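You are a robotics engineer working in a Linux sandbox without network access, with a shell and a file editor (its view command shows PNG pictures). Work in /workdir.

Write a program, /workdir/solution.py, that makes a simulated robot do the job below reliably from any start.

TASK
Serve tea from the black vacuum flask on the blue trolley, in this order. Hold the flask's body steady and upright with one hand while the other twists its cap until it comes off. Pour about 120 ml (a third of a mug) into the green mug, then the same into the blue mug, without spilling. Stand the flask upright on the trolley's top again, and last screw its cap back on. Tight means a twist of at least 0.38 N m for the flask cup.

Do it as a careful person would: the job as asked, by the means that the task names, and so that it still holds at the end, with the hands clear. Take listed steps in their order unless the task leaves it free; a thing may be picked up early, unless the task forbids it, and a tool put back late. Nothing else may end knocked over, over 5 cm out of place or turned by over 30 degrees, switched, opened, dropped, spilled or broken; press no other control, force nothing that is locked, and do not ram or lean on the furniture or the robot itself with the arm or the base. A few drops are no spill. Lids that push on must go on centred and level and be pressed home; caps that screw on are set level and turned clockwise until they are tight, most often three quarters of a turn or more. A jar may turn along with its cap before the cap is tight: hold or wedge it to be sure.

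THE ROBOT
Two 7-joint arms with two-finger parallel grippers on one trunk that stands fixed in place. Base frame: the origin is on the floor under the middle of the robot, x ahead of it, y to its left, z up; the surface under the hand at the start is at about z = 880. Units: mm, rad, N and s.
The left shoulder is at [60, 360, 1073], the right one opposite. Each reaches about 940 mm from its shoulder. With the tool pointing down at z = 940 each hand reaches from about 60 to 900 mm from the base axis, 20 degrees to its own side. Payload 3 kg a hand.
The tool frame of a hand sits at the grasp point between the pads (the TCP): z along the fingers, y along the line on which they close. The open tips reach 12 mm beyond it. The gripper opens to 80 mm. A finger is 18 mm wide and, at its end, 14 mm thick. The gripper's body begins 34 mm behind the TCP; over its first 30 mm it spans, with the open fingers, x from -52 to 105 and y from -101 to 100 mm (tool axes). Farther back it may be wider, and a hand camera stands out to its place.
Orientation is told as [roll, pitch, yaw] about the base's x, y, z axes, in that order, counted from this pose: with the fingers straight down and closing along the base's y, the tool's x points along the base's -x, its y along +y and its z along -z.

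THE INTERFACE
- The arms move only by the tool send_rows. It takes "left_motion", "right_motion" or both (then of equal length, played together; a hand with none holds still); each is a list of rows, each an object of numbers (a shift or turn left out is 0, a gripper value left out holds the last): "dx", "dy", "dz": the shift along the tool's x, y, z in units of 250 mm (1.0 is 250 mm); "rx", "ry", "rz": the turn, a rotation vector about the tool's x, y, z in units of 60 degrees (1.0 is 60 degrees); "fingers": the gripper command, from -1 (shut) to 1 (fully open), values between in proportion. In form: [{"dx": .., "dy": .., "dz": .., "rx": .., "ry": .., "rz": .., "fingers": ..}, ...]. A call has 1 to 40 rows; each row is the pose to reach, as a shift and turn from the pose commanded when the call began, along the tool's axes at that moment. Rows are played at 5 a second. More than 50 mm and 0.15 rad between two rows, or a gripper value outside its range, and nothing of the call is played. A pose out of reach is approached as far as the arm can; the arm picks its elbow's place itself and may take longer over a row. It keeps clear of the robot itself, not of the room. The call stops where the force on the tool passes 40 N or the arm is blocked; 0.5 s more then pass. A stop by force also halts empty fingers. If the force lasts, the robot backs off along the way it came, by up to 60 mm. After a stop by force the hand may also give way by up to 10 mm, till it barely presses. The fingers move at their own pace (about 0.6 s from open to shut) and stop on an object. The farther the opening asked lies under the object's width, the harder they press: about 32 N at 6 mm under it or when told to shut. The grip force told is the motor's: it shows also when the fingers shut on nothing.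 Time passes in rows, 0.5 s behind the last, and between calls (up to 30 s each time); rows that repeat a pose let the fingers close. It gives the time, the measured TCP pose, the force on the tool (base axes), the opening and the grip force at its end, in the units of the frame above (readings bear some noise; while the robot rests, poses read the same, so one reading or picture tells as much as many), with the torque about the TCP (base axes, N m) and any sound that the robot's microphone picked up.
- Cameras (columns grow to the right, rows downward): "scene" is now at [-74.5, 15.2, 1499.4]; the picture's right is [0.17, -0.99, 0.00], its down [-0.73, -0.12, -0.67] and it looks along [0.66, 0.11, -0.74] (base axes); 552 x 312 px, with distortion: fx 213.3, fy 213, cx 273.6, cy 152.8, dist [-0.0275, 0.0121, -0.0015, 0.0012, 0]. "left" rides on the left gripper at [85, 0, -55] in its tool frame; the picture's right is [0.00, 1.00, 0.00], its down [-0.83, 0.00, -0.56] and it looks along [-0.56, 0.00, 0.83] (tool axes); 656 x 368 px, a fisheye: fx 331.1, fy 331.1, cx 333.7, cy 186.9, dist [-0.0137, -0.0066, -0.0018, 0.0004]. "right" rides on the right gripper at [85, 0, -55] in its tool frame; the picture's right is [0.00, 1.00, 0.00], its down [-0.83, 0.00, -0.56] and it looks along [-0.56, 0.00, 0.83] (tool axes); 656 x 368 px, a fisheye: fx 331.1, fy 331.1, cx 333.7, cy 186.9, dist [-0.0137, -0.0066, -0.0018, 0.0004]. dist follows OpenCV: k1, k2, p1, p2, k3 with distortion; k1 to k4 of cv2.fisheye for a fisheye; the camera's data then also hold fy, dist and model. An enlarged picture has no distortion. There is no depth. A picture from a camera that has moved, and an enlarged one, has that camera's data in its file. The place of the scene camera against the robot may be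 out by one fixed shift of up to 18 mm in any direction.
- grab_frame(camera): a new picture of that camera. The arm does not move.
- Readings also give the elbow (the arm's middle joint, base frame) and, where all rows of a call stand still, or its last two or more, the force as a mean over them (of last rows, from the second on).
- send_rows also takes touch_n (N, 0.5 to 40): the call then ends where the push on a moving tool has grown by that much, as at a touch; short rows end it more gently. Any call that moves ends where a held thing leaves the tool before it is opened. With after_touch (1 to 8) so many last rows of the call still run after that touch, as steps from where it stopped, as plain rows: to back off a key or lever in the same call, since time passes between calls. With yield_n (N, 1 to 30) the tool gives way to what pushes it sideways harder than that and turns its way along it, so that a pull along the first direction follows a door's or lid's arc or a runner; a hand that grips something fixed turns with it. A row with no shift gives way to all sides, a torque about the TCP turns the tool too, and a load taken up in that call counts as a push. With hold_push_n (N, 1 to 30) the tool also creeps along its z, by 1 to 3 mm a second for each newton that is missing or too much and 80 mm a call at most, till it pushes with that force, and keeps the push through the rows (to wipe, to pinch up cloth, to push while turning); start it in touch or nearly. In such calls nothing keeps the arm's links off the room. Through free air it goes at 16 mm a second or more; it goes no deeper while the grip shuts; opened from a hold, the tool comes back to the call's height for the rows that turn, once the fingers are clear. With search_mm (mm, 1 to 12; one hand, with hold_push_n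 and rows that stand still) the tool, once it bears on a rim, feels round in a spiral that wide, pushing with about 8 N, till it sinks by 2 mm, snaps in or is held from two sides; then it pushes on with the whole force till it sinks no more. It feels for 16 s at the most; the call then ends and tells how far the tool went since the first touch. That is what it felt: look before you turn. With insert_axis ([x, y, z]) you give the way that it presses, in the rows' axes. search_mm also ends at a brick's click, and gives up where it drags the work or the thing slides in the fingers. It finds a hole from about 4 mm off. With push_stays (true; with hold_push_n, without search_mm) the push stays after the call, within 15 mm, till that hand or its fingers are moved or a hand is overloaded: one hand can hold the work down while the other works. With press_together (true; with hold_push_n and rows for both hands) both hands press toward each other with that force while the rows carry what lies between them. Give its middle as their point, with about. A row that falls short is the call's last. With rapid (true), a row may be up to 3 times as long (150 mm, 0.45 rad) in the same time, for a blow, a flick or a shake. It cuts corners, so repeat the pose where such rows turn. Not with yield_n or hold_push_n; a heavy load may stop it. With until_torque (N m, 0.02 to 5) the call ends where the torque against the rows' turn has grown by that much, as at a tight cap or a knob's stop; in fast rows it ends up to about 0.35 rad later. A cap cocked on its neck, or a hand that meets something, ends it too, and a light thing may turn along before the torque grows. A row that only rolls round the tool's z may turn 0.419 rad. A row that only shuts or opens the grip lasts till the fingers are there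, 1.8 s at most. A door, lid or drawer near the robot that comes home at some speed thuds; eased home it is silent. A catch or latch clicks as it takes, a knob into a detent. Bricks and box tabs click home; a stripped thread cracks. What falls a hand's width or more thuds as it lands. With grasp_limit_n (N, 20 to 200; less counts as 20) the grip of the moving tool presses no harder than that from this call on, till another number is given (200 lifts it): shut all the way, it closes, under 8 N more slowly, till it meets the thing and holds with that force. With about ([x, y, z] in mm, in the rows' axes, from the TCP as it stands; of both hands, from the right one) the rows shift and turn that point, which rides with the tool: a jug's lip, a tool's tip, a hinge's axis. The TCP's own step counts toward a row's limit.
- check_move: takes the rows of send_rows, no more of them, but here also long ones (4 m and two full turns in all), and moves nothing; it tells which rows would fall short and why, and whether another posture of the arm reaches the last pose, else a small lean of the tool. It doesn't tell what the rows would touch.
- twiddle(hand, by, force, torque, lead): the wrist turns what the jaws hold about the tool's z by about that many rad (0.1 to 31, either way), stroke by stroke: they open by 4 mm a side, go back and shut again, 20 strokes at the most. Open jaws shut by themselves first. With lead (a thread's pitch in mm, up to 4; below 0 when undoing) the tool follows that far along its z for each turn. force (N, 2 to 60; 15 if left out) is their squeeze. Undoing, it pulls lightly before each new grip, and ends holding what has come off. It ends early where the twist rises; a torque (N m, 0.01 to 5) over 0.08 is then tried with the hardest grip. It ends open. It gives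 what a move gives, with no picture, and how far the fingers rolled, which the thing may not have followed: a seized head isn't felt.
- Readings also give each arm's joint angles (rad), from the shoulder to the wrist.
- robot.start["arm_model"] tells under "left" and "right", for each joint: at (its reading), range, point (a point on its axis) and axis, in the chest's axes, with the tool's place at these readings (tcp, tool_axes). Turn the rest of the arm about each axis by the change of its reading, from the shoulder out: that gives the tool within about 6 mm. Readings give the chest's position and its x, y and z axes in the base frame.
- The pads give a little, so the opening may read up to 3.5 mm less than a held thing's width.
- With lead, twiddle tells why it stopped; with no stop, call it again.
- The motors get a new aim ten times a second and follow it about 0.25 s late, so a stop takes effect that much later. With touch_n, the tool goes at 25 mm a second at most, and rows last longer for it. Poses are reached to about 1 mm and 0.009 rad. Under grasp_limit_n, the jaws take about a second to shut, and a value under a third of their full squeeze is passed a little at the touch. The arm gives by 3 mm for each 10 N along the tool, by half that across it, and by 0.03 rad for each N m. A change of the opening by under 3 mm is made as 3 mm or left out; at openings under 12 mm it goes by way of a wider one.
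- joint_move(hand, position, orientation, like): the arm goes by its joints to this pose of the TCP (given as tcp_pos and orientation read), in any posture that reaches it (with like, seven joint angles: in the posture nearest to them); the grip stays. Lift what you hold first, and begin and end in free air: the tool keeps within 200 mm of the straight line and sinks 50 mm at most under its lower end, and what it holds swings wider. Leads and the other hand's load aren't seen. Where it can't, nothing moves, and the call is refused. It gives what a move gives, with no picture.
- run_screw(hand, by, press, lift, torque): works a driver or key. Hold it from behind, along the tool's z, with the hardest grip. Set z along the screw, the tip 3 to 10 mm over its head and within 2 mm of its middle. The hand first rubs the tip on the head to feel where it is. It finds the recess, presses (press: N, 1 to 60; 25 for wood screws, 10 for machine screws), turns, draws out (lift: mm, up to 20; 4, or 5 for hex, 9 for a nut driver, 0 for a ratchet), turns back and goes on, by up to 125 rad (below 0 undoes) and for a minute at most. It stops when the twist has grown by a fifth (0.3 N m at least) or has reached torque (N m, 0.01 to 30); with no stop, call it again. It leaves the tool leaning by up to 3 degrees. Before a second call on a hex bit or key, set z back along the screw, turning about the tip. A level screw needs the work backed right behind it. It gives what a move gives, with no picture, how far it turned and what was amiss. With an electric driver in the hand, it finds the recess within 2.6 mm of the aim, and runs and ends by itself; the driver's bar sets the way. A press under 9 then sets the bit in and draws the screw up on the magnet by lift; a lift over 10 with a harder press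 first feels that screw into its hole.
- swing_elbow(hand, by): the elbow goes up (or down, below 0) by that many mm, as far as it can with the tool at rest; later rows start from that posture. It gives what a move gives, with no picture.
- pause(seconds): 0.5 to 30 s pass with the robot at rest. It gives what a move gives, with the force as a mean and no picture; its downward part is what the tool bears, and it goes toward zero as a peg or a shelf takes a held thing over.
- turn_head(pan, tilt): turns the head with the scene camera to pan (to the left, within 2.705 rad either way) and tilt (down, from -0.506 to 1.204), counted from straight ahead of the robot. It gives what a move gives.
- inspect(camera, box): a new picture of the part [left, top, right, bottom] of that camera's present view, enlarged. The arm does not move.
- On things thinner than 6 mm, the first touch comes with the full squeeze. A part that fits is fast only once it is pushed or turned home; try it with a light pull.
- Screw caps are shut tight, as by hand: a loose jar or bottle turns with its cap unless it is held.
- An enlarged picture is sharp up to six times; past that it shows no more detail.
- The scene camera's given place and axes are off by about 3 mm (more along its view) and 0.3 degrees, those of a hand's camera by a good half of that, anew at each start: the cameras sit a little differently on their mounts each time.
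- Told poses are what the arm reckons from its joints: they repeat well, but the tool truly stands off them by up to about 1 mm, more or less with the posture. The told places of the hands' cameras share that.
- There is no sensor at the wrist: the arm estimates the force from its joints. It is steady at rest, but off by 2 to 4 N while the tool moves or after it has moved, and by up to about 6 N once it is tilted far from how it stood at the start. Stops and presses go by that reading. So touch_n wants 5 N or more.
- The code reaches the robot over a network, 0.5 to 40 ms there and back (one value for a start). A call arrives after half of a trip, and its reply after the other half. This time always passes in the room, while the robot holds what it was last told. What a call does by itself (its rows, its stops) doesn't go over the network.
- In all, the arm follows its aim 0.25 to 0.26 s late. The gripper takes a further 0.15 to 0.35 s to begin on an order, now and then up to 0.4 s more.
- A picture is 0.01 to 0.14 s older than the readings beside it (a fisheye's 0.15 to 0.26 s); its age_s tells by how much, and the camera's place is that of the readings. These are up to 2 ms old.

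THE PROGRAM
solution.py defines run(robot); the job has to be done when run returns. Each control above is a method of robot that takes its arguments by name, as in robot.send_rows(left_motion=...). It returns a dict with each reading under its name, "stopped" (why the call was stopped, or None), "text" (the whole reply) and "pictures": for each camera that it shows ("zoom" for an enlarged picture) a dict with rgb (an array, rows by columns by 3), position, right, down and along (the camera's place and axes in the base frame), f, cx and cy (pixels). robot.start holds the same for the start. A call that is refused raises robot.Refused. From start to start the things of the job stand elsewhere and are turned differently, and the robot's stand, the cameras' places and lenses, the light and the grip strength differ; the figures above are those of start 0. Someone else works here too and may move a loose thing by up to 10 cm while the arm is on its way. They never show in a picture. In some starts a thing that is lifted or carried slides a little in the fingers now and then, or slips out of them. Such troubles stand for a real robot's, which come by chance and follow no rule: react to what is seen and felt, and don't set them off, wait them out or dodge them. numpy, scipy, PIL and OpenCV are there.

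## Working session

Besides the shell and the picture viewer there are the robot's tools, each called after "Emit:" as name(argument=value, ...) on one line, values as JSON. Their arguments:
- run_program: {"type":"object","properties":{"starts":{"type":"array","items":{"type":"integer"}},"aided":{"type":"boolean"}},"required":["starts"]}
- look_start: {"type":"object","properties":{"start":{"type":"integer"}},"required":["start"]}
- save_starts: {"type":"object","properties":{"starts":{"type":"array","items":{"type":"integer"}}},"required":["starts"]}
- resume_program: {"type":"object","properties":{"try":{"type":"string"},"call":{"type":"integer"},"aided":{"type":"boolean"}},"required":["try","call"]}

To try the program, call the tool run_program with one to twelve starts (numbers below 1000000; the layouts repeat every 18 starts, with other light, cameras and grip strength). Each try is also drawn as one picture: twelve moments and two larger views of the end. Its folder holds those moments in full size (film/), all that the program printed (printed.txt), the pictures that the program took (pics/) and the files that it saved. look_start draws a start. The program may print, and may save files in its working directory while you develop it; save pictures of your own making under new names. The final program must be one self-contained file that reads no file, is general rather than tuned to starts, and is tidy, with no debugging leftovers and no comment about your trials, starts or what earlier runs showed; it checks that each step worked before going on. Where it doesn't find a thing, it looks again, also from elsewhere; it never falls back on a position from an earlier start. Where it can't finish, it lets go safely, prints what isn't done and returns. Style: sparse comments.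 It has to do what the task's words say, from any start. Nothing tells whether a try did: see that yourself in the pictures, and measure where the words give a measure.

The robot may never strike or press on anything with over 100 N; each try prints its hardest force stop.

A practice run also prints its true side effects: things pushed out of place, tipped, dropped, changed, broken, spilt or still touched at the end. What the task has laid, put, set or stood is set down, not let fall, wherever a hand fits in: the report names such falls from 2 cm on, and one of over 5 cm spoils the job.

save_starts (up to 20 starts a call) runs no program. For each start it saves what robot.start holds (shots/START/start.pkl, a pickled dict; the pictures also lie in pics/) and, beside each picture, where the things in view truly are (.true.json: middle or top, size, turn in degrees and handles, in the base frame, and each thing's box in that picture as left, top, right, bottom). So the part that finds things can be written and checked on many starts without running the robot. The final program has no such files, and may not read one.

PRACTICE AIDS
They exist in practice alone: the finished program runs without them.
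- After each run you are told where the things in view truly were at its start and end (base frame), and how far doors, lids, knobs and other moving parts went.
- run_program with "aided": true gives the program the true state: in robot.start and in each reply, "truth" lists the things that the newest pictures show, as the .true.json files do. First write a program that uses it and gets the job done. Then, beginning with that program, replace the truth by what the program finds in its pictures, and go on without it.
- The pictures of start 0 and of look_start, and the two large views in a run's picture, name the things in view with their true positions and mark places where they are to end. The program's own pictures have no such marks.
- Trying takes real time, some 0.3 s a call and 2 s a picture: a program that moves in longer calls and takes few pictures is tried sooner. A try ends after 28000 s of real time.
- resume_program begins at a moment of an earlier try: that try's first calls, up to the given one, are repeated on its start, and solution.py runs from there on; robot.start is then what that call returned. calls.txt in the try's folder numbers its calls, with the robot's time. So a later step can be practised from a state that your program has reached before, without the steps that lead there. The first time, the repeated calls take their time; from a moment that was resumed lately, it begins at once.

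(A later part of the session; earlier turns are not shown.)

View /workdir/dev/o.png

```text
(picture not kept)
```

```bash
cd /workdir; cat dev/src/a_geo.py dev/src/c_plan.py
```

```text
"""Serves tea from the vacuum flask: the right hand holds and pours, the left works the cap and watches the mugs."""
from copy import copy
from functools import partial
from itertools import product

import cv2
import numpy as np
from scipy.ndimage import gaussian_filter1d, map_coordinates, maximum_filter
from scipy.optimize import least_squares
from scipy.spatial import KDTree
from scipy.spatial.transform import Rotation

# Sizes in mm; heights count from a thing's foot.
MAT_HALF, ROUGH_TOP = np.array([284.0, 224.0]), 880.0
FLASK_R, FLASK_H, SHOULDER_H, NECK_R = 37.5, 238.0, 185.0, 26.0
FLASK_EDGES = [(22, FLASK_H), (25, FLASK_H), (27, 183.5), (37, 180)]
CAPPED_H, CAP_H, CAP_R, CAP_RIM_R = 250.0, 63.0, 36.0, 38.5
MUG_R, MUG_H, HANDLE_R, HANDLE_H = 43.0, 80.0, 75.0, 74.0
HANDLE_BOW = [(52, 72), (56, 70), (61, 68), (65, 64), (68, 59), (70, 53)]
RIM_R, RIM_H, BORE_R, BORE_DEPTH = 41.25, 79.2, 38.7, 73.2
GRIP_H, GRIP_DEPTH, CAP_DEPTH, CLEARANCE, OVER_NECK = 120.0, 5.5, 26.0, 17.0, 92.0
PORTION, ENOUGH, ML_PER_MM = 120.0, 106.0, np.pi * BORE_R ** 2 / 1000
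FIRST_TILT, LAST_TILT = 50.0, 104.0
COLOURS = ("green", "blue")
SLANTS, BANKS = np.radians([28, -40]), np.radians([0, 15, -15])
POSTS = {"flask": (64, FLASK_H), "cap": (48, 2 * CAP_R), **dict.fromkeys(COLOURS, (MUG_R, MUG_H))}

UP = np.array([0.0, 0.0, 1.0])
HOME_AXES = np.diag([-1.0, 1.0, -1.0])
CAMERA = np.array([85.0, 0.0, -55.0])
SIDE_POSTURE = np.array([0.15, 0.17, 0.08, 2.49, 1.77, 1.45, -2.67])
WRIST_CLOCKWISE, WRIST_MIDDLE, WRIST_ANTICLOCKWISE = -2.8, -1.2, 1.3
WRIST_AZIMUTHS = np.radians(np.arange(-45, 196, 15))


# Geometry. A pose is a position and a matrix whose columns are the axes.

def unit(v):
    return v / np.linalg.norm(v, axis=-1, keepdims=True)


def apart(a, b):
    return float(np.linalg.norm(a - b))


def heading(angle):
    return np.array([np.cos(angle), np.sin(angle), 0.0])


def bearing_of(v):
    return float(np.arctan2(v[1], v[0]))


def wrapped(angle):
    return (angle + np.pi) % (2 * np.pi) - np.pi


def spin(axis, angle):
    x, y, z = axis
    k = np.array([[0, -z, y], [z, 0, -x], [-y, x, 0]])
    return np.eye(3) + np.sin(angle) * k + (1 - np.cos(angle)) * (k @ k)


def rotvec(R):
    return Rotation.from_matrix(R).as_rotvec()


def side_axes(azimuth):
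    z = heading(azimuth)
    return np.c_[-UP, np.cross(z, -UP), z]


def down_axes(azimuth):
    x = heading(azimuth)
    return np.c_[x, np.cross(-UP, x), -UP]


def placed(points, pose):
    return points @ pose[1].T + pose[0]


def raised(pose, height):
    return pose[0] + height * UP, pose[1]


def upright(xy, z, azimuth):
    return np.r_[xy, z], spin(UP, azimuth)


def lattice(*values):
    return np.stack(np.meshgrid(*values, indexing="ij"), -1).reshape(-1, len(values)).astype(float)


def around(span, step):
    return np.arange(-span, span + step / 2, step)


def circle(centre, radius, angles):
    radius, angles = np.broadcast_arrays(radius, angles)
    return centre + np.stack([radius * np.cos(angles), radius * np.sin(angles), 0 * angles], -1)


def full_turn(n):
    return np.arange(n) * 2 * np.pi / n


def rings(radii_heights, n):
    return np.vstack([circle(h * UP, r, full_turn(n)) for r, h in radii_heights])


def close(a, b, mm, rad):
    return apart(a[0], b[0]) <= mm and np.linalg.norm(rotvec(b[1] @ a[1].T)) <= rad


def steps(a, b, mm, rad):
    turn = rotvec(b[1] @ a[1].T)
    n = max(1, int(np.ceil(max(apart(a[0], b[0]) / mm, np.linalg.norm(turn) / rad))))
    return [(a[0] + s * (b[0] - a[0]), Rotation.from_rotvec(s * turn).as_matrix() @ a[1])
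            for s in np.arange(1, n + 1) / n]


def through(marks, mm, rad):
    legs = [steps(a, b, mm, rad) for a, b in zip(marks, marks[1:]) if not close(a, b, 0.3, 0.005)]
    return sum(legs, []) or marks[-1:]


# Models and plans

HAND_SKIN = np.vstack([
    lattice([-10, 10], [-54, 54], [12]), lattice([-10, 10], [-68, 68], [-24]),
    lattice([-32, 0, 32], [-75, -38, 0, 38, 75], [-34, -66, -100]), lattice([-24, 24], [-101, 101], [-34, -66, -100]),
    lattice([-52], [-30, 30], [-40, -90]), lattice([65, 105], [-26, 26], [-34, -80]),
    rings([(48, -120), (52, -160), (55, -200), (55, -240), (55, -280)], 8)])
HAND_BALLS = np.array([[0, -65, -65, 50], [0, 0, -70, 55], [0, 65, -65, 50], [82, 0, -58, 38], [0, -45, -8, 28],
                       [0, 45, -8, 28], [0, 0, 8, 48], [0, 0, -140, 55], [0, 0, -220, 65]], float)
# A chair frame hangs from the hoist, sloping up toward the trolley's left edge; placed from the middle of the top.
SLUNG_FRAME = np.array([[x, 400 + s, 700 - s] for x, s in lattice(around(225, 45), np.arange(0, 400, 50))])
CAP_SKIN = np.vstack([HAND_SKIN, rings([(CAP_R, 61)], 12)])  # With room for a cap that slides in the fingers.
FLASK_SKIN = rings([(FLASK_R, h) for h in np.linspace(0, SHOULDER_H, 7)]
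                   + [(NECK_R, h) for h in np.linspace(205, FLASK_H, 3)], 16)


class Arm:
    def __init__(self, start, hand):
        model, chest = start["arm_model"][hand], np.array(start["chest position"])
        self.zero = np.array(model["at"])
        self.low, self.high = np.array(model["range"]).T
        self.low[3] = 0.45  # The elbow is at full stretch here, well before its stop.
        self.points, self.axes = np.array(model["point"]) + chest, unit(np.array(model["axis"]))
        self.mirror = 1 if hand == "right" else -1
        self.tcp = np.array(model["tcp"]) + chest
        self.tool = Rotation.from_matrix(np.array(model["tool_axes"]).T).as_matrix()

    def forward(self, q):
        R, t = np.eye(3), np.zeros(3)
        points, axes = np.empty((7, 3)), np.empty((7, 3))
        for i in range(7):
            points[i], axes[i] = R @ self.points[i] + t, R @ self.axes[i]
            R = R @ spin(self.axes[i], q[i] - self.zero[i])
            t = points[i] - R @ self.points[i]
        return (R @ self.tcp + t, R @ self.tool), points, axes

    def solve(self, pose, q, rounds):
        mid, half = (self.low + self.high) / 2, (self.high - self.low) / 2
        for n in range(rounds):
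            (p, R), points, axes = self.forward(q)
            error = np.r_[(pose[0] - p) / 300, rotvec(pose[1] @ R.T)]
            if np.linalg.norm(error) < 2e-3 and n > 1:
                return q
            J = np.vstack([np.cross(axes, p - points).T / 300, axes.T])
            inverse = J.T @ np.linalg.inv(J @ J.T + 1e-3 * np.eye(6))
            relief = -0.15 * ((q - mid) / half) ** 5 * (n < rounds // 3)
            dq = inverse @ error + relief - inverse @ (J @ relief)
            q = np.clip(q + dq * min(1, 0.4 / (np.abs(dq).max() + 1e-9)), self.low, self.high)
        return None

    def trace(self, q, poses):
        """Joint angles along the poses, or None where the arm cannot follow them."""
        path = []
        for pose in poses:
            q = self.solve(pose, q, 14 if path else 40)
            if q is None:
                return None
            path.append(q)

    def margin(self, path):
        return -1.0 if path is None else float(np.minimum(path - self.low, self.high - path).min())

    def balls(self, q):
        """The hand, the forearm and the plate on its side as rows of middle and radius."""
        tool, joints, axes = self.forward(q)
        plate = joints[5] + self.mirror * (72 * axes[5] - np.outer([0, 65, 130], axes[4]))
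        middles = np.vstack([placed(HAND_BALLS[:, :3], tool), np.linspace(joints[3], joints[5], 6), plate])
        return np.c_[middles, np.r_[HAND_BALLS[:, 3], [75] * 6, 62, 56, 48]]


def ball_gap(a, b):
    return float((np.linalg.norm(a[:, None, :3] - b[:, :3], axis=2) - a[:, None, 3] - b[:, 3]).min())


def sight_gap(eye, points, balls):
    """How far the lines from the eye to the points pass from the balls."""
    rays = points - eye
    along = np.clip((balls[:, :3] - eye) @ rays.T / (rays * rays).sum(1), 0, 1)
    return (np.linalg.norm(eye + along[..., None] * rays - balls[:, None, :3], axis=2) - balls[:, 3:]).min(0)


class Trolley:
    def __init__(self, centre, turn):
        self.centre, self.turn, self.top = centre, turn, ROUGH_TOP
        self.things, self.handles, self.cap_axis = {}, {}, UP

    def point(self, xy, height=0.0):
        return np.r_[xy, self.top + height]

    def overhang(self, xy):
        return (np.abs((xy - self.centre) @ spin(UP, self.turn)[:2, :2]) - MAT_HALF).max(-1)

    def places(self, near, step, inset):
        """Places on the top, nearest first."""
        places = near + lattice(around(800, step), around(800, step))
        places = places[self.overhang(places) < -inset]
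        return places[np.argsort(np.linalg.norm(places - near, axis=1))]

    def overhead(self):
        middles = placed(SLUNG_FRAME, upright(self.centre, self.top, self.turn))
        return np.c_[middles, np.full(len(middles), 50)]

    def with_flask(self, xy):
        """The top as the cap meets it."""
        other = copy(self)
        other.things = {"flask": xy, **{colour: self.things[colour] for colour in COLOURS}}
        return other

    def posts(self, but=None):
        """The things on the top as cylinders; a handle that has not been made out may be turned any way."""
        posts = [(xy, *POSTS[name]) for name, xy in self.things.items() if name != but]
        for colour in COLOURS:
            out = (MUG_R + 6) * self.handles.get(colour, 0)
            posts.append((self.things[colour] + out, HANDLE_R - np.linalg.norm(out), HANDLE_H))
        return [(xy, r, self.top + h) for xy, r, h in posts]

    def gap(self, points, but=None):
        return min(np.maximum(np.linalg.norm(points[:, :2] - xy, axis=1) - r, points[:, 2] - z).min()
                   for xy, r, z in self.posts(but))

    def rise(self, points, over):
        """How far the points have to go up to pass that far over the top and the things on it."""
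        floor = np.full(len(points), self.top)
        for xy, r, z in self.posts():
            near = np.linalg.norm(points[:, :2] - xy, axis=1) < r + 12
            floor[near] = np.maximum(floor[near], z)
        return float((floor + over - points[:, 2]).max())


class Hold:
    """How the flask sits in the right hand: the height of the grip, its axis's depth and lean in the pads."""

    def __init__(self, height=GRIP_H, depth=GRIP_DEPTH, lean=0.0):
        self.height, self.depth, self.lean = height, depth, lean
        self.axes = spin([0, 1, 0], lean) @ side_axes(0).T
        self.foot = depth * UP - height * self.axes[:, 2]

    def slid(self, mm):
        return Hold(self.height + mm, self.depth, self.lean)

    def flask(self, tool):
        return placed(self.foot, tool), tool[1] @ self.axes

    def tool(self, flask):
        R = flask[1] @ self.axes.T
        return flask[0] - R @ self.foot, R

    def skin(self, flask):
        return np.vstack([placed(FLASK_SKIN, flask), placed(HAND_SKIN, self.tool(flask))])

    def balls(self, arm, q):
        middles = placed(np.outer([25, 70, 115, 160, 220], UP), self.flask(arm.forward(q)[0]))
        return np.vstack([arm.balls(q), np.c_[middles, [45, 45, 45, 45, 32]]])


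class Pour:
    """Flask poses that bring the lip over a mug as the flask tilts (degrees) toward a bearing."""

    def __init__(self, trolley, hold, mug, bearing, hand_side):
        self.mug, self.bearing, self.hand_side = mug, bearing, hand_side
        self.lip = trolley.point(mug, MUG_H + 18) - 8 * heading(bearing)
        self.tilts = np.linspace(FIRST_TILT, LAST_TILT, 10)
        self.lifts = np.array([max(0.0, trolley.rise(hold.skin(self.lowest(t)), 13)) for t in self.tilts])
        foot = self.at(FIRST_TILT)[0]
        self.early = np.linspace(0, FIRST_TILT, 6)
        self.feet = np.array([foot + UP * trolley.rise(hold.skin((foot, self.axes(t))), CLEARANCE)
                              for t in self.early[:-1]] + [foot])

    def axes(self, tilt):
        return spin(np.cross(UP, heading(self.bearing)), np.radians(tilt)) @ spin(UP, self.bearing + self.hand_side)

    def lowest(self, tilt):
        R = self.axes(tilt)
        return self.lip - R @ (FLASK_H * UP + NECK_R * heading(-self.hand_side)), R

    def at(self, tilt):
        if tilt < FIRST_TILT:
            return np.array([np.interp(tilt, self.early, c) for c in self.feet.T]), self.axes(tilt)
        return raised(self.lowest(tilt), np.interp(tilt, self.tilts, self.lifts))

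    def between(self, a, b, step):
        return [self.at(t) for t in np.linspace(a, b, 1 + max(1, int(np.ceil(abs(b - a) / step))))[1:]]


def low_way(trolley, skin, a, b, slope):
    """Poses over the line from a to b, as low as the things on the top allow."""
    way = [a] + steps(a, b, 12, 0.05)
    need = np.array([max(0.0, trolley.rise(skin(pose), CLEARANCE)) for pose in way])
    index = np.arange(len(way))
    return [raised(pose, (need - slope * np.maximum(0, np.abs(index - k) - 1)).max()) for k, pose in enumerate(way)]


def flask_way(trolley, hold, a, b):
    return through([a, *low_way(trolley, hold.skin, a, b, 8), b], 16, 0.06)


def cap_way(trolley, flask, start, grip):
    """The left hand's way with the cap to over a grip on the top: from another grip, or with None from the neck."""
    start = start or (np.r_[flask, grip[0][2]], grip[1])
    return low_way(trolley.with_flask(flask), lambda tool: placed(CAP_SKIN, tool), start, grip, 70)


def backed(tool, mm):
    return tool[0] - mm * tool[1][:, 2], tool[1]


def hand_gap(trolley, tool, standoff):
    return trolley.gap(np.vstack([placed(HAND_SKIN, backed(tool, d)) for d in np.linspace(0, standoff, 8)]))


def plan_grasp(arm, trolley, xy):
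    """The side from which to take the flask, and from how far off; or None."""
    options = []
    for azimuth, standoff in lattice(np.radians(np.arange(30, 156, 5)), [210, 140, 75]):
        tool = Hold().tool(upright(xy, trolley.top, azimuth))
        gap = hand_gap(trolley, tool, standoff)
        if gap > -15:
            margin = arm.margin(arm.trace(SIDE_POSTURE, [backed(tool, d) for d in np.linspace(standoff, 0, 4)]))
            score = min(gap, 25) / 12 + 3 * min(margin, 0.45) + standoff / 200 - 0.4 * abs(azimuth - np.pi / 2)
            options += [(score, azimuth, standoff)] * (margin > 0.05)
    return max(options)[1:] if options else None


def cap_pose(trolley, xy):
    return trolley.point(xy, CAPPED_H - CAP_DEPTH), down_axes(np.radians(30))


def plan_stand(arm, q, trolley, hold, here, near, suits):
    """An upright flask pose on the top, as near to a place as the other things and the arm allow; or None."""
    places = trolley.places(near, 20, 55)
    options = lattice(np.arange(len(places)), np.radians(np.arange(50, 141, 10)))
    index, azimuths = options[:, 0].astype(int), options[:, 1]
    costs = (np.linalg.norm(places - near, axis=1)[index] / 100 + 0.4 * np.abs(azimuths - np.pi / 2)
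             + 0.3 * np.abs(azimuths - bearing_of(here[1][:, 0])))
    unsuited = set()
    for k in np.argsort(costs):
        spot = upright(places[index[k]], trolley.top, azimuths[k])
        tool = Hold().tool(spot)
        if index[k] in unsuited or trolley.gap(placed(FLASK_SKIN, spot)) < 25 or hand_gap(trolley, tool, 90) < 15:
            continue
        path = arm.trace(q, steps(hold.tool(here), tool, 60, 0.25) + [backed(tool, 90)])
        if arm.margin(path) > 0.08:
            if suits(spot[0][:2], Hold().balls(arm, path[-2])):
                return spot
            unsuited.add(index[k])
    return None


def plan_pour(arm, q, trolley, hold, here, mug, in_view):
    """The lowest pour that the arm follows with ease and that can be watched, and its joint angles; or None."""
    options = []
    for bearing, hand_side in np.radians(lattice(np.arange(-20, 181, 10), np.arange(-60, 76, 15))):
        if 40 < np.degrees(bearing + hand_side) < 165:
            pour = Pour(trolley, hold, mug, bearing, hand_side)
            cost = (pour.lifts[4:8].mean() / 25 + (pour.feet[:, 2].max() - trolley.top) / 150
                    + max(0.0, trolley.overhang(pour.feet[0, :2]) + 30) / 100 + 0.15 * abs(abs(hand_side) - 0.7)
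                    + apart(pour.feet[0], here[0]) / 2000)
            options.append((cost, pour))
    lowest, best = np.inf, None
    for cost, pour in sorted(options, key=lambda option: option[0]):
        if cost > lowest:
            break
        way, tilting = flask_way(trolley, hold, here, pour.at(0)), pour.between(0, LAST_TILT, 8)
        path = arm.trace(q, [hold.tool(f) for f in way[::-4][::-1] + tilting])
        if path is not None:
            lift = max(foot[2] for foot, _ in way) - pour.feet[0, 2]
            cost += (lift / 200 + 6 * max(0.0, 0.4 - arm.margin(path[-len(tilting):]))
                     + 3 * max(0.0, 0.2 - arm.margin(path)))
            path = path[-len(tilting) - 1:]
            if cost < lowest and in_view(pour, path):
                lowest, best = cost, (pour, path)
    return best


def swept_in_serving(arm, q, trolley, hold, stand, in_view):
    """Points that the flask and the right hand will pass low over the top."""
    poses = [stand]
    for colour in COLOURS:
        plan = plan_pour(arm, q, trolley, hold, poses[-1], trolley.things[colour], in_view)
        if plan:
            pour, q = plan[0], plan[1][0]
            poses += flask_way(trolley, hold, poses[-1], pour.at(0)) + pour.between(LAST_TILT, 0, 8)
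    poses += flask_way(trolley, hold, poses[-1], stand)
    points = np.vstack([hold.skin(f) for f in poses])
    return points[points[:, 2] < trolley.top + CAP_H + CLEARANCE]


def aloft(trolley, pose):
    """A pose of the empty left hand that passes over the flask, a little nearer to its shoulder."""
    return trolley.point(pose[0][:2] + [-60, 35], 305), pose[1]


def leaves_room(trolley, cap, obstacles):
    return ball_gap(np.r_[trolley.point(cap, 130), 85][None], obstacles) > 0


def cap_grip(trolley, xy, azimuth, lying=False, slant=0.0):
    """The left hand's pose round the cap on the top, leaning toward its camera's side by the slant."""
    side = np.sign(slant) * heading(azimuth)
    if lying:
        offset = 21 * side + (CAP_R + 7) * UP
    else:
        offset = 8 * side + (CAP_H - (10 if slant else CAP_DEPTH)) * UP
    return trolley.point(xy) + offset, spin(np.cross(UP, heading(azimuth)), slant) @ down_axes(azimuth)


def cap_grips(trolley, xy, axis):
    """The ways to take the cap; to get past a mug, a standing one is gripped higher and a lying one with a bank."""
    if not lies(axis):
        return [raised(cap_grip(trolley, xy, azimuth), up) for azimuth, up in lattice(WRIST_AZIMUTHS, [0, 12])]
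    return [backed((trolley.point(xy, CAP_R), spin(heading(azimuth), bank) @ down_axes(azimuth)), 7)
            for azimuth, bank in lattice([bearing_of(axis), bearing_of(-axis)], BANKS)]


def plan_cap_grip(arm, q, trolley, grips, way, obstacles, room, slants=()):
    """The best of the grips for the left hand, at the top and on the cap's way to it; or None."""
    highest, best, obstacles = -np.inf, None, np.vstack([obstacles, trolley.overhead()])
    for grip in grips:
        azimuth = bearing_of(grip[1][:, 0])
        leaning = [cap_grip(trolley, grip[0][:2], azimuth, True, slant) for slant in slants]
        gap = trolley.gap(np.vstack([placed(HAND_SKIN, p) for p in (grip, backed(grip, 24), *leaning)]), but="cap")
        if gap > room:
            path = arm.trace(q, [aloft(trolley, grip), raised(grip, 115), *leaning, grip, *way(grip)[:5:-2]])
            if arm.margin(path) > 0.1 + room / 100:
                gap = min(gap, ball_gap(np.vstack([arm.balls(j) for j in path]), obstacles))
                score = (min(gap, 50) / 25 + 3 * min(arm.margin(path), 0.5) - 0.2 * abs(wrapped(azimuth - 1))
                         - abs(grip[1][2, 1]) - grip[0][2] / 3)
                if gap > room and score > highest:
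                    highest, best = score, grip
    return best


def plan_cap_place(arm, q, trolley, near, way, obstacles, shunned=None, slants=()):
    """A place and an azimuth for the cap near a point: clear of the edges, the mugs and the shunned ones; or None."""
    places = trolley.places(near, 20, 50)
    distances = np.linalg.norm(places - near, axis=1)
    line = np.linspace(near + (places - near) * 130 / np.maximum(distances, 130)[:, None], places, 10)
    off_mugs = KDTree([trolley.things[colour] for colour in COLOURS]).query(line)[0].min(0)
    costs = distances / 2 + 2 * np.maximum(0, 120 + trolley.overhang(line).max(0)) + 4 * np.maximum(0, 120 - off_mugs)
    if shunned is not None:
        costs += 8 * np.maximum(0, 70 - KDTree(shunned[:, :2]).query(places)[0])
    order = np.argsort(costs)
    for xy in places[order[off_mugs[order] > 70]]:
        if leaves_room(trolley, xy, obstacles) and trolley.gap(trolley.point(xy)[None], but="cap") > CAP_RIM_R + 10:
            grips = [cap_grip(trolley, xy, azimuth) for azimuth in WRIST_AZIMUTHS]
            grip = plan_cap_grip(arm, q, trolley, grips, way, obstacles, 7 if len(slants) else 12, slants)
            if grip:
                return xy, bearing_of(grip[1][:, 0])
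    return None


def view_pose(target, bearing, distance, slope=np.radians(58), off_axis=np.radians(17)):
    """Tool pose whose camera sees the target clear of the fingers."""
    h = heading(bearing)
    R = spin(np.cross(UP, h), slope + off_axis - np.pi / 2) @ down_axes(bearing + np.pi)
    return target - distance * (h * np.cos(slope) - UP * np.sin(slope)) - R @ CAMERA, R


def plan_view(arm, q, trolley, here, xy, distances, obstacles, dislike):
    """The bearing and pose from which the left camera best sees a place, clear of the obstacles; or None."""
    highest, best, obstacles = -np.inf, None, np.vstack([obstacles, trolley.overhead()])
    for bearing, distance in lattice(np.radians(np.arange(-150, 51, 10)), distances):
        pose = view_pose(trolley.point(xy, 60), bearing, distance)
        score = -dislike(bearing, placed(CAMERA, pose)) - distance / 400
        path = arm.trace(q, steps(here, pose, 70, 0.3)) if score + 4 > highest else None
        if path is not None:
            gap = ball_gap(np.vstack([arm.balls(j) for j in path]), obstacles)
            score += min(gap, 60) / 25 + 4 * min(arm.margin(path), 0.4)
            if gap > 5 and score > highest:
                highest, best = score, (bearing, pose)
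    return best
```

```bash
cd /workdir; sed -n 1,430p dev/src/d_job.py
```

```text
# The robot

class Unfinished(Exception):
    pass


def as_row(base, pose):
    shift, turn = base[1].T @ (pose[0] - base[0]) / 250, rotvec(base[1].T @ pose[1]) / np.radians(60)
    return dict(zip(("dx", "dy", "dz", "rx", "ry", "rz"), map(float, (*shift, *turn))))


class Body:
    def __init__(self, robot):
        self.robot, self.now, self.mounts = robot, robot.start, {}
        self.arms = {hand: Arm(robot.start, hand) for hand in ("left", "right")}
        for hand in self.arms:
            self.calibrated(hand, robot.start["pictures"][hand])

    def call(self, name, **args):
        reply = getattr(self.robot, name)(**args)
        if "left_tcp_pos" in reply:
            self.now = reply
        return reply

    def read(self, hand, key):
        return np.array(self.now[f"{hand}_{key}"], float)

    def joints(self, hand):
        return self.read(hand, "joint angles")

    def pose(self, hand):
        turn = Rotation.from_euler("xyz", self.read(hand, "orientation"))
        return self.read(hand, "tcp_pos"), turn.as_matrix() @ HOME_AXES

    def holds(self, hand):
        return 60 < self.read(hand, "opening") < 77

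    def calibrated(self, camera, picture):
        pic = {**picture, **{k: np.array(picture[k], float) for k in ("position", "right", "down", "along")}}
        if camera in self.arms:
            tool, opening = self.pose(camera), self.read(camera, "opening")
            if self.mounts.get(camera) is None and opening > 78:
                self.mounts[camera] = mount_shift({**pic, "position": placed(CAMERA, tool)}, tool, opening)
            if self.mounts.get(camera) is not None:
                pic["position"] = placed(CAMERA + self.mounts[camera], tool)
        return pic

    def grab(self, camera):
        return self.calibrated(camera, self.call("grab_frame", camera=camera)["pictures"][camera])

    def look(self, camera):
        self.call("pause", seconds=0.5)
        return self.grab(camera)

    def zoom(self, camera, box):
        return self.calibrated(camera, self.call("inspect", camera=camera, box=box)["pictures"]["zoom"])

    def send(self, hand, rows, **args):
        stopped = self.call("send_rows", **{f"{hand}_motion": rows}, **args)["stopped"]
        if stopped and "left the tool" in stopped:
            self.call("pause", seconds=1)
        return stopped

    def play(self, hand, poses, **args):
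        """Moves through the poses; returns why it was stopped, or None."""
        poses = steps(self.pose(hand), poses[0], 45, 0.13) + poses[1:]
        for k in range(0, len(poses), 40):
            base = self.pose(hand)
            stopped = self.send(hand, [as_row(base, p) for p in poses[k:k + 40]], **args)
            if stopped:
                return stopped
        return None

    def go(self, hand, pose, mm=40.0, rad=0.12, within=4.0):
        for _ in range(3):
            stopped = self.play(hand, steps(self.pose(hand), pose, mm, rad))
            if stopped or close(self.pose(hand), pose, within, within / 100 + 0.003):
                break
        if not close(self.pose(hand), pose, max(within, 4), max(within, 4) / 100):
            raise Unfinished(f"the {hand} hand was held up ({stopped or 'out of reach'})")

    def feel(self, hand, pose, newtons):
        """Moves slowly to the pose; True where it touches something on the way."""
        for _ in range(2):
            touched = bool(self.play(hand, steps(self.pose(hand), pose, 4, 0.04), touch_n=newtons))
            if touched or apart(self.pose(hand)[0], pose[0]) < 3:
                break
        return touched

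    def grip(self, hand, shut):
        self.send(hand, [{"fingers": -1 if shut else 1}] * 2)

    def roll(self, wrist, step=0.38, rise=0.0, **args):
        """Turns the left hand about its own axis until its last joint reads the given angle."""
        turn = (self.joints("left")[6] - wrist) / np.radians(60)
        n = int(np.clip(np.ceil(abs(turn) * np.radians(60) / step), 1, 40))
        return self.send("left", [{"rz": turn * k / n, "dz": -rise / 250 * k / n} for k in range(1, n + 1)], **args)


# The job

class TeaService(Body):
    def __init__(self, robot):
        super().__init__(robot)
        self.trolley = self.lookout = self.home = None
        self.hold, self.steepest, self.levels = Hold(), 0.0, []
        self.flask_lifted = self.cap_loose = False

    def flask(self):
        return self.hold.flask(self.pose("right"))

    def tilt(self):
        return float(np.degrees(np.arccos(self.flask()[1][2, 2])))

    def right_side(self):
        """The right arm and the flask as obstacles to the left arm."""
        return self.hold.balls(self.arms["right"], self.joints("right"))

    def planner(self, hand):
        return self.arms[hand], self.joints(hand), self.trolley

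    def cap_way_from(self, start):
        return partial(cap_way, self.trolley, self.flask()[0][:2], start)

    def cap_in_reach(self, xy, _=None):
        seat, arm = cap_pose(self.trolley, xy), self.arms["left"]
        return arm.margin(arm.trace(self.joints("left"), [raised(seat, 100), raised(seat, 50), seat])) > 0.3

    def neck_in_reach(self):
        return self.cap_in_reach(self.flask()[0][:2])

    def grip_beside(self, flask, obstacles, room):
        """How the left hand best takes the cap off the top with the flask at a place; or None."""
        xy, axis = self.trolley.things["cap"], self.trolley.cap_axis
        to_neck = axis[2] > 0.5 and self.cap_in_reach(flask)
        way = partial(cap_way, self.trolley, flask, None) if to_neck else lambda _: []
        plan = partial(plan_cap_grip, *self.planner("left"), cap_grips(self.trolley, xy, axis), way, obstacles, room)
        return lies(axis) and plan(SLANTS) or plan()

    def grip_for_cap(self):
        return self.grip_beside(self.flask()[0][:2], self.right_side(), 0)

    def frees_cap(self, xy, obstacles):
        cap = self.trolley.things.get("cap")
        return cap is None or leaves_room(self.trolley, cap, obstacles) and self.grip_beside(xy, obstacles, 4)

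    def suits_flask(self, xy, obstacles):
        """Whether the left hand can work the cap, and fetch it, with the flask stood at a place."""
        return self.cap_in_reach(xy) and self.frees_cap(xy, obstacles)

    def park_left(self):
        self.go("left", self.lookout, within=60)

    def left_view(self, xy, distances, obstacles, dislike, tried):
        """A view of a place on the top for the left camera, if possible from a side not tried yet; or None."""
        def cost(bearing, eye):
            return dislike(bearing, eye) + 3 * sum(abs(bearing - b) < 0.5 for b in tried)
        return plan_view(*self.planner("left"), self.pose("left"), xy, distances, obstacles, cost)

    def look_from(self, view, tried):
        if view:
            tried.append(view[0])
            self.play("left", steps(self.pose("left"), view[1], 40, 0.12))
        return self.look("left")

    def look_round(self, xy, tried):
        """A picture of a place on the top, past the right arm."""
        target, obstacles = self.trolley.point(xy, 60)[None], self.right_side()

        def hidden(_, eye):
            return max(0.0, 45 - sight_gap(eye, target, obstacles)[0]) / 20
        return self.look_from(self.left_view(xy, [450, 510], obstacles, hidden, tried), tried)

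    def view_of_pour(self, pour, path, tried=()):
        def off_side(bearing, _):
            aside = abs(wrapped(bearing - pour.bearing - np.pi))
            return 0.6 * abs(aside - 0.7) + 2 * (aside > 1.8)
        obstacles = np.vstack([self.hold.balls(self.arms["right"], q) for q in path[6:]])
        return self.left_view(pour.mug, [360, 420, 480], obstacles, off_side, tried)

    # Finding things

    def find_trolley(self):
        for pan in (0.0, 0.5, -0.5):
            self.call("turn_head", pan=pan, tilt=0.72)
            found = trolley_in(self.look("scene"), 600 * heading(pan) + ROUGH_TOP * UP, 600)
            if found:
                break
        else:
            raise Unfinished("the trolley is not in sight")
        trolley = self.trolley = Trolley(*found)
        self.lookout = view_pose(trolley.point(trolley.centre - [45, 0], 40), -np.pi / 2, 540, 1.08, 0.47)
        self.go("right", (trolley.point(trolley.centre - [80, 320], 450), self.pose("right")[1]), within=30)
        self.park_left()
        pic = self.look("left")
        trolley.centre, trolley.turn = trolley_in(pic, trolley.point(trolley.centre), 400) or found
        rims = [fit_rim(self.zoom("left", box_round(pic, rim, 65)), rim) for rim in self.note_mugs(pic).values()]
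        heights = [rim[2] - RIM_H for rim, share in rims if share > 0.7]
        trolley.top = np.mean(heights or [trolley.top])

    def last_seen(self, name):
        return self.trolley.things.get(name, self.trolley.centre)

    def note_mugs(self, pic):
        seen = mugs_in(pic, self.trolley.point(self.trolley.centre, RIM_H), 310)
        seen = {colour: rim for colour, rim in seen.items() if self.trolley.overhang(rim[:2]) < 15}
        self.trolley.things.update({colour: rim[:2] for colour, rim in seen.items()})
        return seen

    def note_handles(self):
        pic = self.look("left")
        self.trolley.handles = {colour: handle_in(pic, rim, colour) for colour, rim in self.note_mugs(pic).items()}

    def in_sight(self, pic, places):
        """At which of the places on the top a cap would show, past the mugs, the flask and the right arm."""
        trolley = self.trolley
        middles = np.c_[places, np.full(len(places), trolley.top + CAP_R)]
        balls = np.vstack([self.right_side(), *(np.r_[trolley.point(trolley.things[c], 45), 48] for c in COLOURS)])
        return (sight_gap(pic["position"], middles, balls) > 0) & inside(pic, project(pic, middles))

    def cap_seen_at(self, pic, guess):
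        seen = cap_in(self.zoom("left", box_round(pic, guess, 90)), guess, self.trolley.top)
        if seen is None or not self.in_sight(pic, [seen[0][:2]]).all():
            return False
        self.trolley.things["cap"], self.trolley.cap_axis = seen[0][:2], seen[1]
        return True

    def note_cap(self, pic):
        """Looks closely at the cap's last place and, where that is empty, at the likeliest others; True if seen."""
        trolley = self.trolley
        if "cap" in trolley.things:
            if not self.in_sight(pic, [trolley.things["cap"]]).all():
                return False
            if self.cap_seen_at(pic, trolley.point(trolley.things["cap"], CAP_R)):
                return True
        places = trolley.places(trolley.centre, 5, 10)
        guesses = cap_guesses(pic, places[self.in_sight(pic, places)], trolley.top)
        return any(self.cap_seen_at(pic, guess) for guess in guesses)

    def note_things(self):
        pic = self.look("left")
        seen = set(self.note_mugs(pic))
        return seen | {"cap"} if self.cap_loose and not self.holds("left") and self.note_cap(pic) else seen

    def moved_since(self, before):
        return any(apart(xy, before.get(name, np.inf)) > 10 for name, xy in self.trolley.things.items())

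    def find_things(self):
        """Looks over the top from the lookout, and from elsewhere for a mug that is not seen; returns what is seen."""
        seen, tried = self.note_things(), {colour: [] for colour in COLOURS}
        for colour in COLOURS * 3:
            if colour not in seen:
                seen |= set(self.note_mugs(self.look_round(self.last_seen(colour), tried[colour])))
        if any(tried.values()):
            self.park_left()
        if not all(colour in self.trolley.things for colour in COLOURS):
            raise Unfinished("a mug is not in sight")
        return seen

    def find_cap(self):
        """Looks for the cap from the lookout, then from elsewhere; True where it is seen."""
        self.leave_top()
        self.park_left()
        seen, tried, self.trolley.handles = "cap" in self.note_things(), [], {}
        for near in (self.last_seen("cap"), self.trolley.centre) * 2:
            if not seen:
                seen = self.note_cap(self.look_round(near, tried))
                self.park_left()
        return seen

    def find_flask(self, by_hand, tried):
        trolley = self.trolley
        if by_hand:
            pic = self.look_round(trolley.centre, tried)
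            self.park_left()
        else:
            pic = self.zoom("scene", box_round(self.look("scene"), trolley.point(trolley.centre, 80), 380))
        places = trolley.places(trolley.centre, 4, -15)
        return flask_from_above(pic, np.c_[places, np.full(len(places), trolley.top)])

    # Taking, carrying and standing the flask

    def take_flask(self):
        foot, tried = None, []
        for attempt in range(8):
            if foot is None:
                foot = self.find_flask(attempt % 2, tried)
            if foot is not None:
                foot = self.reach_for_flask(foot)
            if self.holds("right"):
                self.home = self.flask()[0][:2]
                return
        raise Unfinished("the flask was not found or could not be gripped")

    def reach_for_flask(self, foot):
        """Tries to grip the flask from the side; returns where it was last seen, or None."""
        trolley, arm, things = self.trolley, self.arms["right"], dict(self.trolley.things)
        plan = plan_grasp(arm, trolley, foot[:2])
        if plan is None:
            return None
        azimuth, standoff = plan
        tool = Hold().tool(upright(foot[:2], trolley.top, azimuth))
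        room, entry = min(10, hand_gap(trolley, tool, standoff) - 5), backed(tool, standoff)
        posture = arm.trace(SIDE_POSTURE, [entry, raised(entry, 150), raised(entry, 290)])
        self.call("joint_move", hand="right", position=list(raised(entry, 290)[0]),
                  orientation=[0, -np.pi / 2, azimuth], like=list(SIDE_POSTURE if posture is None else posture[-1]))
        self.go("right", raised(entry, 150), mm=30)
        self.note_things()
        if not self.moved_since(things):
            self.go("right", entry, mm=25)
            for distance, leeway in ((75, 45), (9, 15)):
                expected, foot = foot, flask_ahead(self.look("right"), foot, 140)
                if foot is None or apart(foot, expected) > leeway:
                    break
                tool = Hold().tool(upright(foot[:2], trolley.top, azimuth))
                if hand_gap(trolley, tool, standoff) < room:
                    break
                self.go("right", backed(tool, max(distance, 55)), mm=25, within=1.0)
            else:
                if not self.feel("right", backed(tool, 9), 9) and self.close_on_flask():
                    return foot
                self.grip("right", False)
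                self.go("right", backed(tool, 55), mm=10)
            self.go("right", entry, mm=25)
        self.go("right", raised(entry, 290))
        return foot

    def close_on_flask(self):
        """Centres the open right hand on the standing flask and grips it."""
        pic, tool = self.look("right"), self.pose("right")
        seen = flask_in_hand(pic, tool, 3.0)
        if seen is None:
            return False
        point, axis = seen
        self.hold = Hold()
        standing = upright(placed(point - 48 * axis, tool)[:2], self.trolley.top, bearing_of(tool[1][:, 2]))
        self.go("right", self.hold.tool(standing), mm=5, rad=0.04, within=0.8)
        self.grip("right", True)
        return self.holds("right")

    def check_hold(self):
        """Notes how the flask sits in the fingers; False where that is not seen."""
        seen = flask_in_hand(self.grab("right"), self.pose("right"), 0.7)
        if not self.holds("right"):
            raise Unfinished("the flask has left the hand")
        if seen:
            depth, lean = seen[0][2], np.arcsin(seen[1][2])
            if abs(depth - self.hold.depth) > 1.5 or abs(lean - self.hold.lean) > 0.03:
                self.hold = Hold(self.hold.height, depth, lean)
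        return seen is not None

    def move_flask(self, poses):
        return self.play("right", [self.hold.tool(f) for f in poses])

    def carry(self, poses):
        """Moves the flask a little at a time. Where it sinks, it is stood, gripped anew and False is returned."""
        self.flask_lifted = True
        loads = [-self.read("right", "wrist_force")[2]]
        for k in range(0, len(poses), 2):
            self.check_hold()
            stopped = self.move_flask(poses[k:k + 2])
            loads.append(-self.read("right", "wrist_force")[2])
            if stopped or loads[-1] < max(loads[-4:]) - 6.5:
                self.hold = self.hold.slid(np.clip(self.flask()[0][2] - self.trolley.top, 0, CLEARANCE))
                self.stand_nearby()
                return False
        if not close(self.flask(), poses[-1], 12, 0.08):
            raise Unfinished("the right arm could not follow its path")
        return True

    def way_to_stand(self, near, *tests):
        """A place for the flask that passes the first of the tests that any place passes, and the way there."""
        self.check_hold()
        for suits in tests:
            spot = plan_stand(*self.planner("right"), self.hold, self.flask(), near, suits)
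            if spot:
                return spot, flask_way(self.trolley, self.hold, self.flask(), raised(spot, CLEARANCE))
        raise Unfinished("there is no free place for the flask")

    def way_home(self, parked):
        tests = [self.suits_flask, self.frees_cap, self.cap_in_reach]
        return self.way_to_stand(self.home, *tests[parked:])

    def put_down(self, spot):
        """Lowers the flask until the top bears it, lets it settle and grips it again."""
        self.check_hold()
        self.go("right", self.hold.tool(raised(spot, CLEARANCE)), mm=6, rad=0.04, within=1.5)
        p, R = self.pose("right")
        lowest, before = (self.trolley.point(p[:2], GRIP_H - 7), R), np.inf
        while before - self.pose("right")[0][2] > 3:
            before = self.pose("right")[0][2]
            if not self.feel("right", lowest, 6) and before == p[2]:
                raise Unfinished("the flask did not meet the top")
        self.flask_lifted = False
        self.grip("right", False)
        if not self.close_on_flask():
            raise Unfinished("the flask could not be gripped again")

    def stand_nearby(self):
        spot, way = self.way_to_stand(self.flask()[0][:2], lambda *_: True)
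        self.move_flask(way)
        self.put_down(spot)

    def stand_flask(self, parked=False):
        """Stands the flask near its home: where the left hand can work the cap on it, unless it is only parked."""
        for _ in range(6):
            self.find_things()
            things = dict(self.trolley.things)
            spot, way = self.way_home(parked)
            if self.carry(way):
                self.note_things()
                if not self.moved_since(things):
                    return self.put_down(spot)
        raise Unfinished("the flask could not be carried to a free place")

    def make_room(self, parked=False):
        """Stands the flask toward the near right corner, or parks it toward the far one; False where it is there."""
        self.leave_top()
        self.park_left()
        corner = (MAT_HALF - 55) * [1 if parked else -1, -1]
        self.home = placed(np.r_[corner, 0], upright(self.trolley.centre, 0, self.trolley.turn))[:2]
        if close(self.flask(), self.way_home(parked)[0], 15, 0.1):
            return False
        self.stand_flask(parked)
        return True

    # The cap
```

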